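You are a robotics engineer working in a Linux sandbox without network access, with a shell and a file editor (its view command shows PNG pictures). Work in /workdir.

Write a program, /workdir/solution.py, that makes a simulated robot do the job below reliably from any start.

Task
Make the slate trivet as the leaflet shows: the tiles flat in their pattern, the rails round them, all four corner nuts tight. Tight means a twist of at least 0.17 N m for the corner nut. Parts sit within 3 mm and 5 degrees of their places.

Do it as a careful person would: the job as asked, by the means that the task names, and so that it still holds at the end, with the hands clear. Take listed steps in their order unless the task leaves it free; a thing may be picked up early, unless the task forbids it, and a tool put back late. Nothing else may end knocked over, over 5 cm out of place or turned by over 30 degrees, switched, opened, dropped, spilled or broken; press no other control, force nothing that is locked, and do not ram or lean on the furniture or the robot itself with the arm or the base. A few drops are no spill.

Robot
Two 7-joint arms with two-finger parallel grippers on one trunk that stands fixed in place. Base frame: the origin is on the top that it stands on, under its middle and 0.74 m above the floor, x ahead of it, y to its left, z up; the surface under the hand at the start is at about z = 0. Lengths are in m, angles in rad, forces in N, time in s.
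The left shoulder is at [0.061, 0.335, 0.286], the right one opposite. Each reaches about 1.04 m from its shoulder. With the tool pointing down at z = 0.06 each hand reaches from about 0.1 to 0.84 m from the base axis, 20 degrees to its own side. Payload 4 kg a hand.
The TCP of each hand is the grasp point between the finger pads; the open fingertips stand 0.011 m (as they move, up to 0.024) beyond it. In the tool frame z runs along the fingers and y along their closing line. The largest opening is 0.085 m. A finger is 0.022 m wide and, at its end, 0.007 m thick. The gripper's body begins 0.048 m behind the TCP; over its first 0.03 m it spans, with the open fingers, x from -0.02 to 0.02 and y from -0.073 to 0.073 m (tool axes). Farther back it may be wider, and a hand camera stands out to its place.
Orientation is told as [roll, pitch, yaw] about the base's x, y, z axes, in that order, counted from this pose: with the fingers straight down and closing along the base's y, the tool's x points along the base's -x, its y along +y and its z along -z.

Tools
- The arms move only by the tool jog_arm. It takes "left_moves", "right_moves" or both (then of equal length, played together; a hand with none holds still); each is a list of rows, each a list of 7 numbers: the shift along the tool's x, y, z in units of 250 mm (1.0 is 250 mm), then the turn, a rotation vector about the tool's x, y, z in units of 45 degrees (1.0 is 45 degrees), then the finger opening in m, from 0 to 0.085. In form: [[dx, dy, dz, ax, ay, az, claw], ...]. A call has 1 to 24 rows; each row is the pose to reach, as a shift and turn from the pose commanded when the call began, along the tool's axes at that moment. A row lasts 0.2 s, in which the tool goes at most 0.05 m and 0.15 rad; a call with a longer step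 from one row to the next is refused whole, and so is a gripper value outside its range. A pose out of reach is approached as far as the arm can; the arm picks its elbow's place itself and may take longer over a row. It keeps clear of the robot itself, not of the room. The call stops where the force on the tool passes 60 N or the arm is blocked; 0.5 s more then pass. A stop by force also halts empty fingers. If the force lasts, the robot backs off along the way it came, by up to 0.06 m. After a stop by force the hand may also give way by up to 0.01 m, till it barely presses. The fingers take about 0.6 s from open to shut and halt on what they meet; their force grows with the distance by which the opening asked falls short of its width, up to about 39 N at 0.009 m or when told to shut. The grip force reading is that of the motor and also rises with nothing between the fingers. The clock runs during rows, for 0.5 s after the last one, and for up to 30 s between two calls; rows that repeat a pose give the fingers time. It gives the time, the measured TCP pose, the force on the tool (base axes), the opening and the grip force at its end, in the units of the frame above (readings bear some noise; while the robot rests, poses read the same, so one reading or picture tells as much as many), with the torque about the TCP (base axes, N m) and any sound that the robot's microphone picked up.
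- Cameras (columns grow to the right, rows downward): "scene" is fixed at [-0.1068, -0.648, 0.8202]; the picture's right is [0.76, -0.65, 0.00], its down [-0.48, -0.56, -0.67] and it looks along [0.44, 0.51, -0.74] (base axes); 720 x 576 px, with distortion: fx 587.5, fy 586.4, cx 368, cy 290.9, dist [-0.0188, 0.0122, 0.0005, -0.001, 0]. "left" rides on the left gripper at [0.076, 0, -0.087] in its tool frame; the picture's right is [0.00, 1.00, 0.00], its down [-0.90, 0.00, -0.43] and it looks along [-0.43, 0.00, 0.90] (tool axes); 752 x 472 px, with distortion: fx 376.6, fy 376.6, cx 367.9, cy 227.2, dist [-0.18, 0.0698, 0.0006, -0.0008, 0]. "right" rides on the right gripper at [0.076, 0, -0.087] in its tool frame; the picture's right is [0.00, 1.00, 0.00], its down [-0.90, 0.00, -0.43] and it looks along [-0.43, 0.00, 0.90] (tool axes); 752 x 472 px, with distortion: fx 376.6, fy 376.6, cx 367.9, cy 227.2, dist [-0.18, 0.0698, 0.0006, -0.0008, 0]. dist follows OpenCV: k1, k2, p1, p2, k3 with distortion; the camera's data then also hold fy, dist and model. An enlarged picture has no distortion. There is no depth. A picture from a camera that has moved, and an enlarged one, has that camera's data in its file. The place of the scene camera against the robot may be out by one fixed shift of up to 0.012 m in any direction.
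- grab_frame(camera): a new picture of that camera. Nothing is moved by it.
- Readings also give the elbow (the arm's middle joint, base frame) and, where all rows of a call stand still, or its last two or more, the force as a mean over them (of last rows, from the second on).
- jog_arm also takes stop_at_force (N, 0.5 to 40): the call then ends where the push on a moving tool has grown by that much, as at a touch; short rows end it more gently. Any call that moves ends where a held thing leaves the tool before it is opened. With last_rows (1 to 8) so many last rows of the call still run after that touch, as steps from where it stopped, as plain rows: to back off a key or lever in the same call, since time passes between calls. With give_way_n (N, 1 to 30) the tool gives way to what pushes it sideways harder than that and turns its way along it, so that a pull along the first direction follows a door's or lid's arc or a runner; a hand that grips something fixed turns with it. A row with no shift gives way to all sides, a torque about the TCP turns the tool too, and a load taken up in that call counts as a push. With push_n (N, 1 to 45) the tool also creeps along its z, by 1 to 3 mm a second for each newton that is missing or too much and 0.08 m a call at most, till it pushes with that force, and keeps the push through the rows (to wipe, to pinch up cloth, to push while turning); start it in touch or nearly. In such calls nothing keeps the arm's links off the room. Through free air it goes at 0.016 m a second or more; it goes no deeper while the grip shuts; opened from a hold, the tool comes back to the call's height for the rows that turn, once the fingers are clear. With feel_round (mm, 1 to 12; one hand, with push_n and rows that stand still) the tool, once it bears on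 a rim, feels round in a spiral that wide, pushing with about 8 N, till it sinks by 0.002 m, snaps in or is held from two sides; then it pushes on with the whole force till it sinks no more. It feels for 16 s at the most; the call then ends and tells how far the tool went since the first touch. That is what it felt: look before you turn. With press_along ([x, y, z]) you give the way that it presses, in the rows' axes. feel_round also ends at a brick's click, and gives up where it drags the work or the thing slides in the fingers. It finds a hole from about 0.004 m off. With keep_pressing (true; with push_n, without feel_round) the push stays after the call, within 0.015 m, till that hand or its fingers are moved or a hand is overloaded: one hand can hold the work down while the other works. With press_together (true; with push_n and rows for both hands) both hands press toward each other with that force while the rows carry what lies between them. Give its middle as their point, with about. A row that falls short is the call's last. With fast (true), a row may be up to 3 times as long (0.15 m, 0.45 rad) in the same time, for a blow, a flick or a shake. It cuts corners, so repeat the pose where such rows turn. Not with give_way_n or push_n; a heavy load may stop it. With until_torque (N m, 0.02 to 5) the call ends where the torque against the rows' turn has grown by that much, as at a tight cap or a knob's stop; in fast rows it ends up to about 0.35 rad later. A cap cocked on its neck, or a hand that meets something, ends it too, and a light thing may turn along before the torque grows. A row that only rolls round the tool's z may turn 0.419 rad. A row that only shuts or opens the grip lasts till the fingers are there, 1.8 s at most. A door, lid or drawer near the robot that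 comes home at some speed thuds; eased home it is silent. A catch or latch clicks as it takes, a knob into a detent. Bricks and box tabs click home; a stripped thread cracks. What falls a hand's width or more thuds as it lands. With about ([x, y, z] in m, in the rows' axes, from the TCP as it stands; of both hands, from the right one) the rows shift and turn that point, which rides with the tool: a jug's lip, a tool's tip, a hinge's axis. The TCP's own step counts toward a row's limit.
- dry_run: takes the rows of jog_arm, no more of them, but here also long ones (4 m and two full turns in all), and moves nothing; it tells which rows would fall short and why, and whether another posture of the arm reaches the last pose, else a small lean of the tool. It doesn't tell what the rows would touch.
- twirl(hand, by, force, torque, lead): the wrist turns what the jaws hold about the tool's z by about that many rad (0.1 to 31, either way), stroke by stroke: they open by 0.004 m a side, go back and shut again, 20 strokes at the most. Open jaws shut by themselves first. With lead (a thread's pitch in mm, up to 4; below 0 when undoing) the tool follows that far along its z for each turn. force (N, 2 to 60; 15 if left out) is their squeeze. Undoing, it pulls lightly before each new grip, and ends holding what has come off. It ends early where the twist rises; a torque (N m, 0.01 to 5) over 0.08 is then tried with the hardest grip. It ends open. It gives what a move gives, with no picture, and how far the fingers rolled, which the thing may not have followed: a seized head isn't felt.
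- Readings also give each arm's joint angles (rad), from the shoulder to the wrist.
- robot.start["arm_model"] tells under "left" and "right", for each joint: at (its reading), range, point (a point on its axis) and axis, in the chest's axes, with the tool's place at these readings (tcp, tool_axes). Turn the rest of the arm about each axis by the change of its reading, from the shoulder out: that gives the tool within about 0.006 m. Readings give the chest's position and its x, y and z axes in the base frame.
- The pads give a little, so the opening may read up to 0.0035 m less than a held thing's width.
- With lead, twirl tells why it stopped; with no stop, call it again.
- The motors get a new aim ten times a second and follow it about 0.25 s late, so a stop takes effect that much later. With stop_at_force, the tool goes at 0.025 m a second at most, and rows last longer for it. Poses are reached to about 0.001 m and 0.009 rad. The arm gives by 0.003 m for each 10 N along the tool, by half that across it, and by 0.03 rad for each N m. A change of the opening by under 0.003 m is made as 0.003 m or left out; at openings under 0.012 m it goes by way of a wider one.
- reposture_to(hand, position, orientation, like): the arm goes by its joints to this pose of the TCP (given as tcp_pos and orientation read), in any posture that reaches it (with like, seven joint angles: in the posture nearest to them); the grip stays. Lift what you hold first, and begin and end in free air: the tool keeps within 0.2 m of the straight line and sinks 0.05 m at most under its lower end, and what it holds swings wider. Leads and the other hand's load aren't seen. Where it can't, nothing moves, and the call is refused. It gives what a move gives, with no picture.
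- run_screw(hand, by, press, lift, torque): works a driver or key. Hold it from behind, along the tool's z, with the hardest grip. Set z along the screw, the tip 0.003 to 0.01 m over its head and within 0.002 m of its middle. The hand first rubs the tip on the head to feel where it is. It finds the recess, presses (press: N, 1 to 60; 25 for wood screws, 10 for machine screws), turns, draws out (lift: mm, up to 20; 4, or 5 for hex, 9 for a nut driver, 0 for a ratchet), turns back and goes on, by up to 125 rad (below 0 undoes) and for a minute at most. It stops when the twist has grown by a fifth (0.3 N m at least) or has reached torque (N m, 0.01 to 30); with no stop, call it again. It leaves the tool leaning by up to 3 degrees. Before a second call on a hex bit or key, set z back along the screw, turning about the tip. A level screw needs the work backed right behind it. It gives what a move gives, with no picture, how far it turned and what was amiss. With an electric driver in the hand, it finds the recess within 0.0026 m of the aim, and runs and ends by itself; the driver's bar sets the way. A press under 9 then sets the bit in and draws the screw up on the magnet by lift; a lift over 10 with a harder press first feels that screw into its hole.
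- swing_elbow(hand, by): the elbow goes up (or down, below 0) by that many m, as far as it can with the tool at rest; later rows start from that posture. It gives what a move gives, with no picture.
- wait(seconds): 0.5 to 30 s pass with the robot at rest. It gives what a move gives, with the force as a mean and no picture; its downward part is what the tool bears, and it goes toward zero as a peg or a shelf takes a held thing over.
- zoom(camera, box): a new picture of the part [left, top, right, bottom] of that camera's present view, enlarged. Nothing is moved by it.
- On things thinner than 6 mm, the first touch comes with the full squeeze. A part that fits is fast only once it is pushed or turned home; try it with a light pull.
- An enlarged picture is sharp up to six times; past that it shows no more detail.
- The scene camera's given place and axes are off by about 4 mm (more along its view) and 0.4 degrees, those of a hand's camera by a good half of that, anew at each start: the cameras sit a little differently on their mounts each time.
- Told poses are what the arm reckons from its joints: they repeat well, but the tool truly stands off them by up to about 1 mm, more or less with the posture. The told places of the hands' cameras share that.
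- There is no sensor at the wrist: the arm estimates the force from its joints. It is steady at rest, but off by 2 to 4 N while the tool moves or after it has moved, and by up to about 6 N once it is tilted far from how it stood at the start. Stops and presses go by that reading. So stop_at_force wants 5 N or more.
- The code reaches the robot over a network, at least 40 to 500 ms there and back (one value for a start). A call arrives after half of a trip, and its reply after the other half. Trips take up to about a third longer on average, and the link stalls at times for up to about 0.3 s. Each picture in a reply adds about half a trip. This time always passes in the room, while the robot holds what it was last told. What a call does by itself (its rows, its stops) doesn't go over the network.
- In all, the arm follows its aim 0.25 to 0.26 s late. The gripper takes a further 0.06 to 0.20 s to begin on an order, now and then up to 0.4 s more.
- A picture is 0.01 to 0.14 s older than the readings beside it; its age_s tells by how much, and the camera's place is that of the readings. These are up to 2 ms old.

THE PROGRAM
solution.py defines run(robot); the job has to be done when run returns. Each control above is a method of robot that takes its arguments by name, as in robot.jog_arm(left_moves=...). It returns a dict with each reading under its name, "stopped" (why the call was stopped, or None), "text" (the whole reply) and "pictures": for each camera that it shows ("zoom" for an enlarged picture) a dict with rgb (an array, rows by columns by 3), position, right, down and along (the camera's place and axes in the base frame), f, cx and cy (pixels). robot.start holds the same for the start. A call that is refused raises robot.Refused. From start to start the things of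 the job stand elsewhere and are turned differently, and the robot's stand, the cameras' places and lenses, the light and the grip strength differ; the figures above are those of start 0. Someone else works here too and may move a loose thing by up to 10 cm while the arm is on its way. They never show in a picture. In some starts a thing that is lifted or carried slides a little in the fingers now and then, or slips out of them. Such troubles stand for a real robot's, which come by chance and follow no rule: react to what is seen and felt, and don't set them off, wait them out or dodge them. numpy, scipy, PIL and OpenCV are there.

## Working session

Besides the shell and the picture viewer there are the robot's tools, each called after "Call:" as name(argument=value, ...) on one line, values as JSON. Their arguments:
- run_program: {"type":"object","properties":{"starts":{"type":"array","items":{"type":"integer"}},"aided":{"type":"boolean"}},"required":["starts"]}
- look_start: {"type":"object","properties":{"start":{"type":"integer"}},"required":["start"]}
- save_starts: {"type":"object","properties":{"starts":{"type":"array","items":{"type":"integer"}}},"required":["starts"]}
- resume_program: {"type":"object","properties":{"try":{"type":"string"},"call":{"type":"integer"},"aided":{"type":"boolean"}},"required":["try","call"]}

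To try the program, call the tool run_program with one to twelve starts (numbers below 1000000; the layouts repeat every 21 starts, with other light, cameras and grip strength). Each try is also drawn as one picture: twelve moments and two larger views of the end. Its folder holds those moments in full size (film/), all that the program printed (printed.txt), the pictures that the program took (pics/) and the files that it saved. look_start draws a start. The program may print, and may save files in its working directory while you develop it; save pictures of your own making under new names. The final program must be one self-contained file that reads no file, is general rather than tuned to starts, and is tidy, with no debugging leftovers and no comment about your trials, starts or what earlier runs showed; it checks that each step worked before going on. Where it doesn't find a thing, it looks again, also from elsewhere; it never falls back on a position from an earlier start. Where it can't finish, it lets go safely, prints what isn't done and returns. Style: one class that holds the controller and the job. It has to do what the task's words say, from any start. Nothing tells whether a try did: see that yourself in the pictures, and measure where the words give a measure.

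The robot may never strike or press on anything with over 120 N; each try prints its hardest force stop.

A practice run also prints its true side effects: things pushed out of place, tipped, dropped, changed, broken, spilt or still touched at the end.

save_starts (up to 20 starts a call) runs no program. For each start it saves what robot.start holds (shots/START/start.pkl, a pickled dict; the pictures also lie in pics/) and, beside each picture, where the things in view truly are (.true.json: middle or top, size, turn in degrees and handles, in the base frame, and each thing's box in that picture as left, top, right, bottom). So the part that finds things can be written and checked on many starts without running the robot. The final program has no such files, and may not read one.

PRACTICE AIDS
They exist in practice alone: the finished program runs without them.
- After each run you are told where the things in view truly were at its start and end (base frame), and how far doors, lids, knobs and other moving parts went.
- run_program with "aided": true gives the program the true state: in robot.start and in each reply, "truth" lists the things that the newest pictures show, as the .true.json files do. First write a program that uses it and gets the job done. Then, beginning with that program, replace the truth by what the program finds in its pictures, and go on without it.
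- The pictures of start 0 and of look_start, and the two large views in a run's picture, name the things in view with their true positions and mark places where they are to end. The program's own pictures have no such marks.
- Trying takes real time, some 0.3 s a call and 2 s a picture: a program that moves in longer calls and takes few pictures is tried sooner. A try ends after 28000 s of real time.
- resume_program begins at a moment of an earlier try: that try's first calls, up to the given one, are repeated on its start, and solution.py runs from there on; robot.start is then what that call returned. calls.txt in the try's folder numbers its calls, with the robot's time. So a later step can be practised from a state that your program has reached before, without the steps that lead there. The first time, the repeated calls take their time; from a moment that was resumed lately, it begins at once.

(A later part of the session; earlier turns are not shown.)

```bash
cd /workdir; cat tmp/dev.py; cat tmp/f1.py; cat tmp/t1.py; cat lib1.py; cat lib2.py
```

```text
import sys,pickle,json,time,glob,os
from PIL import Image
for f in sorted(glob.glob('/workdir/src/[a-d]_*.py')): exec(compile(open(f).read(),f,'exec'))
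np.set_printoptions(precision=4,suppress=True,linewidth=200)
_mv=make_view
def make_view(p,frame=None):
    v=_mv(p,frame);v.rgb=np.asarray(p['rgb'],np.float32);return v
def ld(run,n): return pickle.load(open(f'/workdir/runs/{run}/{n}.pkl','rb'))
def tool_of(d,h):
    T=np.eye(4);T[:3,:3]=Rotation.from_euler('xyz',d[h+'_orientation']).as_matrix();T=T@TOOL_DOWN;T[:3,3]=d[h+'_tcp_pos'];return T
MOUNT0=np.eye(4);MOUNT0[:3,:3]=Rotation.from_matrix(np.array([[0,1,0],[-.9026,0,-.4305],[-.4305,0,.9026]]).T).as_matrix();MOUNT0[:3,3]=[.076,0,-.087]
def hview(p,mount=MOUNT0,h=None):
    h=h or p.get('hand','left');T=tool_of(p['state'],h);v=make_view(p,T@mount);block_fingers(v,T,p['state'][h+'_opening']);v.tool=T;return v
def draw(view,fits,k=2,crop=None):
    im=view.rgb.copy();im[view.blocked>0]=im[view.blocked>0]*.7+[0,0,70]
    im=cv2.resize(im.clip(0,255).astype(np.uint8),None,fx=k,fy=k,interpolation=cv2.INTER_CUBIC)
    for r in fits:
        if not hasattr(r,'edges'): continue
        for e,g,o in zip(r.edges,r.good,r.outline):
            a,b=(project(view,carry(r.frame,[e[:3]-e[3:6]*e[6]*.6,e[:3]+e[3:6]*e[6]*.6]))+.5)*k-.5
            cv2.line(im,tuple((a*16).round().astype(int)),tuple((b*16).round().astype(int)),((0,255,0) if o else (0,200,255)) if g else (255,0,0),1,cv2.LINE_AA,4)
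    if crop is not None: im=im[crop[1]*k:crop[3]*k,crop[0]*k:crop[2]*k]
    return im
def sheet(ims,cols,name='/workdir/tmp/a.png'):
    H=max(i.shape[0] for i in ims);W=max(i.shape[1] for i in ims)
    ims=[np.pad(i,((0,H-i.shape[0]),(0,W-i.shape[1]),(0,0))) for i in ims]
    while len(ims)%cols: ims.append(ims[0]*0)
    Image.fromarray(np.vstack([np.hstack(ims[i:i+cols]) for i in range(0,len(ims),cols)])).save(name)
def show(T): 
    s=unscrew(T);return '[%.1f %.1f %.1f | %.2f %.2f %.2f]'%(*(s[:3]*1000),*np.degrees(Rotation.from_matrix(T[:3,:3]).as_euler('xyz')))
def tpose(t):
    T=pose(*t['centre'][:2],t['foot_top_z'][0],np.radians(t['yaw']))
    if 'board' in t['name']: return raised(T,BOARD_HEIGHT)
    if 'beige' in t['name']: c=CORNER_MIDDLE-(CORNER_LEG-CORNER_CLIP)/2;return T@pose(c,c)
    return T
def tkind(t):
    w=t['name'].split();return t['name'] if 'rail' in t['name'] else 'nut' if 'nut' in w else w[0]+' '+w[-1]
def start(s): return pickle.load(open(f'/workdir/shots/{s}/start.pkl','rb'))
def truth(s):
    out={}
    for c in ('scene','left','right'):
        j=json.load(open(f'/workdir/shots/{s}/pics/000_{c}.true.json'));j=j if isinstance(j,list) else j['things']
        for t in j: out[(t['name'],*t['centre'])]=t
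    return list(out.values())
exec(open('/workdir/tmp/dev.py').read())
LF=pickle.load(open('tmp/leaf.pkl','rb'));ims=[];OUT={}
S=[int(a) for a in sys.argv[1:]] or list(range(20))+[21,22,26,28,36,39]
def views_of(d):
    SH={h:joint_points(d['arm_model'][h],d['chest position'],d[h+'_joint angles'])[0][1] for h in HANDS}
    AB={h:arm_balls(SH[h],np.array([d[h+'_elbow']]),tool_of(d,h)[None],hand_balls(.085))[0] for h in HANDS}
    V=[]
    for c in ('left','right','scene'):
        v=make_view(d['pictures'][c])
        if c in HANDS: block_fingers(v,tool_of(d,c),.085)
        block_balls(v,np.vstack([stand_balls(SH.values())]+[AB[h] for h in HANDS if h!=c]))
        v.tint=table_tint(v);v.trust=.15 if c=='scene' else 1.;V.append(v)
    return V
if __name__=='__main__':
  for s in S:
    d=start(s);V=views_of(d);t0=time.time();B=find_board(V);t1=time.time()
    tb=[tpose(t) for t in truth(s) if 'board' in t['name']][0]
    L=find_leaflet(V,B);t2=time.time();sol=placed(LEAFLET,L);Ls=np.r_[L[:2,3],heading(L)]
    raw=[v.blocked.copy() for v in V]
    sc=drawing_score(V,Ls[None]).round(1)
    for v in V: block_out(v,sol.corners,4)
    W=find_wall(V,L);t3=time.time();OUT[s]=(B,L,W)
    e=Ls-LF[s][:3];e[2]=wrap(e[2])
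    print(s,'board',show(inverse(tb)@B),'leaf',e,show(inverse(tb)@L),sc,'wall',None if W is None else show(inverse(L)@W),'%.1f %.1f %.1f'%(t1-t0,t2-t1,t3-t2))
    row=[]
    for v,b in zip(V,raw):
        v.blocked=b;im=draw(v,[],1)
        def line(a,b,col): cv2.polylines(im,[project(v,np.linspace(a,b,40)).round().astype(np.int32)],False,col,2)
        q=carry(L@PAGE_MOUNTING,np.c_[rectangle(-.21,.21,0,.306),np.zeros(4)])
        for k in range(4): line(q[k],q[k-1],(0,255,0))
        if W is not None: line(*carry(W,[[-.6,0,0],[.6,0,0]]),(255,0,255))
        row.append(cv2.resize(im,(320,210),interpolation=cv2.INTER_AREA))
    im=np.hstack(row);cv2.putText(im,str(s),(2,18),0,.7,(255,255,0),2);ims.append(im)
  sheet(ims[:14],2);sheet(ims[14:] or ims,2,'tmp/b.png');pickle.dump(OUT,open('tmp/room.pkl','wb'))
exec(open('tmp/dev.py').read())
MARKS=Item(edges=BOARD.edges[BOARD.edges[:,13]==LINE],solids=[])
def calib(views,fits,B):
    def f(x):
        out=[]
        for v,r in zip(views,fits):
            v.frame=v.tool@MOUNT0@screw(x[:6]);Bx=B@pose(x[6],x[7],0,x[8]);X=carry(Bx,r.edges[r.good,:3])
            out.append(((project(v,X)-r.pixels[r.good])*r.normals[r.good]).sum(1)*np.linalg.norm(X-v.frame[:3,3],axis=1)/v.focal[0]*1000)
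        return np.concatenate(out)
    r=least_squares(f,np.zeros(9),x_scale=.001);print(r.x*1000,np.std(r.fun));return MOUNT0@screw(r.x[:6]),B@pose(r.x[6],r.x[7],0,r.x[8])
B=pose(.445,-.001,.02,np.radians(-93));M={}
for h,ks in(('left',range(10)),('right',range(10,20))):
    V=[hview(ld('007_start1',f'c{k}')) for k in ks];t=time.time()
    F=[fit(v,MARKS,B,[.005,.005,.005,.02,.02,.02]) for v in V];print(time.time()-t,[round(f.share,2) for f in F])
    M[h],Bf=calib(V,F,B);print(show(Bf))
pickle.dump(M,open('tmp/mount1.pkl','wb'))
ims=[]
for n in ('t','n','f50','f0'):
    p=ld('004_start1',n);v=hview(p,M['left']);R=[]
    for t in p['truth']+[dict(name='nut',centre=[.467,.268],yaw=0,foot_top_z=[0])]:
        m=BOARD if 'board' in t['name'] else KINDS[tkind(t)].shape
        r=fit(v,m,tpose(t),[.002,.002,.002,0,0,.02]);R.append(r)
        if r.seen: print(n,t['name'],show(inverse(tpose(t))@r.frame),round(r.share,2),r.seen,round(r.contrast,2),r.doubt*1000)
    ims.append(draw(v,R,1))
sheet(ims,2)
import time, pickle, os
import numpy as np
from scipy.spatial.transform import Rotation as Ro
np.set_printoptions(precision=4,suppress=True,linewidth=200)
R0=np.diag([-1.,1,-1])
def Rz(a): return Ro.from_euler('z',a).as_matrix()
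def rv(w): return Ro.from_rotvec(w).as_matrix()
def down(yaw,pitch=0): return Rz(yaw)@Ro.from_euler('y',pitch).as_matrix()@R0
class X:
    def __init__(s,robot):
        s.r=robot; s.st=dict(robot.start)
        if 'left_opening' not in s.st: s.st.update(robot.wait(seconds=.5))
        pass; s.claw={h:s.st[h+'_opening'] if s.st[h+'_opening']<.084 else .085 for h in('left','right')}
        s.model=robot.start.get('arm_model') or pickle.load(open('/workdir/shots/1/start.pkl','rb'))['arm_model']
        s.cmd={h:s.pose(h) for h in s.claw}
        s.sh={h:np.array([*s.model[h]['point'][0][:2],.2857]) for h in s.claw}
    def up(s,r):
        s.st.update({k:v for k,v in r.items() if k!='pictures'}); return r
    def pose(s,h):
        return np.array(s.st[h+'_tcp_pos']),Ro.from_euler('xyz',s.st[h+'_orientation']).as_matrix()@R0
    def fk(s,h,q):
        m=s.model[h];R=np.eye(3);t=np.array(s.st['chest position'],float);P=[];A=[]
        for a,p,d in zip(np.array(m['axis']),np.array(m['point']),np.array(q)-m['at']):
            P.append(R@p+t);A.append(R@a);Q=rv(a/np.linalg.norm(a)*d);t=t+R@(p-Q@p);R=R@Q
        return np.array(P),np.array(A),R@m['tcp']+t,R@np.array(m['tool_axes']).T
    def az(s,h,p): return np.arctan2(p[1]-s.sh[h][1],p[0]-s.sh[h][0])
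    def ik(s,h,p,R):
        sg=np.sign(s.model[h]['axis'][0][2]);W=p-.31*R[:,2];az=s.az(h,W);psi=(np.arctan2(R[1,1],R[0,1])-np.pi/2-az)%(2*np.pi)
        q=np.array([sg*az,.6,0,1.5,0,1.,-sg*(np.pi-psi)]);free=[0,1,3,4,5,6]
        for i in range(30):
            P,A,t,Q=s.fk(h,q);e=np.r_[p-t,.3*Ro.from_matrix(R@Q.T).as_rotvec()]
            J=np.c_[np.cross(A,t-P),.3*A].T[:,free];q[free]+=np.clip(np.linalg.solve(J.T@J+1e-4*np.eye(6),J.T@e),-.4,.4)
        return q,np.abs(e).max()
    def repo(s,h,p,R):
        p=np.array(p,float);q,e=s.ik(h,p,R)
        r=s.up(s.r.reposture_to(hand=h,position=p.tolist(),orientation=Ro.from_matrix(R@R0.T).as_euler('xyz').tolist(),like=q.tolist()));s.cmd[h]=p,R
        print('repo',h,q,e,s.st[h+'_joint angles'],s.st['clock']);return r
    def state(s,h,p,R):
        z=R[:,2];ax=np.cross([0,0,-1.],z);n=np.linalg.norm(ax);w=ax/max(n,1e-12)*np.arctan2(n,-z[2]);Q=rv(-w)@R
        return np.r_[p,(np.arctan2(Q[1,1],Q[0,1])-np.pi/2-s.az(h,p))%(2*np.pi),w[:2]]
    def unstate(s,h,x): return x[:3],rv([x[4],x[5],0])@down(x[3]+s.az(h,x))
    def rows(s,h,poses,**kw):
        for i in range(0,len(poses),24):
            p0,Ra=s.cmd[h];ch=poses[i:i+24]
            rows=[[*(Ra.T@(p-p0)/.25),*(Ro.from_matrix(Ra.T@R).as_rotvec()/(np.pi/4)),s.claw[h]] for p,R in ch]
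            r=s.up(s.r.jog_arm(**{h+'_moves':[[float(x) for x in r] for r in rows]},**kw));s.cmd[h]=ch[-1]
            e=s.err(h)
            if r['stopped'] or np.abs(e[0]).max()>2.5 or np.abs(e[1]).max()>20:
                print('  RESYNC',r['stopped'],*e,[l for l in r['text'].split('\n') if not l.startswith(('left_','right_','chest','clock'))]);s.cmd[h]=s.pose(h);break
        return r
    def go(s,h,p=None,R=None,claw=None,step=.045,hold=0,**kw):
        p0,Ra=s.cmd[h];p=p0 if p is None else np.array(p,float);R=Ra if R is None else R
        if claw is not None: s.claw[h]=claw
        a,b=s.state(h,p0,Ra),s.state(h,p,R);n=1
        while True:
            ps=[s.unstate(h,a+(b-a)*k/n) for k in range(n+1)]
            if all(np.linalg.norm(u[0]-v[0])<=step+1e-9 and Ro.from_matrix(u[1].T@v[1]).magnitude()<.145 for u,v in zip(ps,ps[1:])):break
            n+=1
        return s.rows(h,ps[1:]+[ps[-1]]*hold,**kw)
    def err(s,h):
        p,R=s.cmd[h];p0,Ra=s.pose(h); return np.round((p0-p)*1000,1),np.round(Ro.from_matrix(Ra@R.T).as_rotvec()*1000,1)
    def pic(s,h,name,box=None):
        r=s.r.zoom(camera=h,box=box) if box is not None else s.r.grab_frame(camera=h)
        p=r['pictures']['zoom' if box is not None else h]
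        p['state']={k:v for k,v in s.st.items() if k not in('pictures','text')};p['hand']=h;p['cmd']=s.cmd.get(h)
        p['truth']=r.get('truth')
        pickle.dump(p,open(f'{name}.pkl','wb')); return p
    def show(s,h,tag=''):
        t=s.st; print(tag,'t',t['clock'],t[h+'_tcp_pos'],*s.err(h),'F',t[h+'_ft_force'],'T',t[h+'_torque'],'open',t[h+'_opening'],t[h+'_grip_force'],'q',t[h+'_joint angles'],t['stopped'] or '')
exec(open('/workdir/lib1.py').read())
exec(open('/workdir/tmp/dev.py').read())
M=pickle.load(open('/workdir/tmp/mount1.pkl','rb'))
B=pose(.4445,-.0009,.02,np.radians(-93))
TR=json.load(open('/workdir/shots/1/pics/000_scene.true.json'));TR=TR if isinstance(TR,list) else TR['things']
class Y(X):
    def T(s,h): return tool_of(s.st,h)
    def to(s,h,T,**kw): return s.go(h,T[:3,3],T[:3,:3],**kw)
    def view(s,h,name,box=None):
        p=s.pic(h,name,box);return hview(p,M[h],h)
    def find(s,h,name,model,guess,slack=(.004,.004,0,0,0,.05),blockers=()):
        v=s.view(h,name);r=fit(v,model,guess,slack,blockers)
        print('find',name,show(r.frame),'d',show(inverse(guess)@r.frame),round(r.share,2),r.seen,r.doubt*1000)
        Image.fromarray(draw(v,[r],2)).save(name+'.png');return r.frame
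    def text(s,r): print('   ',[l for l in r['text'].split('\n') if not l.startswith(('left_','right_','chest','clock','left joints','right joints'))])
def grip(x,y,tip,opening,yaw): return pose(x,y,tip+tip_length(opening),yaw)@TOOL_DOWN
def settle(x,h,T,tag='',n=3,gain=1.):
    out=[]
    for k in range(n+1):
        e=(x.T(h)[:3,3]-T[:3,3]);out.append((e*1000).round(1).tolist())
        if np.linalg.norm(e[:2])<.0005 or k==n: break
        x.go(h,x.cmd[h][0]-gain*e*[1,1,0])
    print('settle',tag,out)
def best(x,h,name,model,goal):
    v=x.view(h,name);R=[fit(v,model,goal@pose(a,b),(.003,.003,0,0,0,.05)) for a in (-.006,0,.006) for b in (-.006,0,.006,.012)]
    r=max(R,key=lambda r:r.share);print(name,'err',show(inverse(goal)@r.frame),r.share);Image.fromarray(draw(v,[r],2)).save(name+'.png');return r.frame
```

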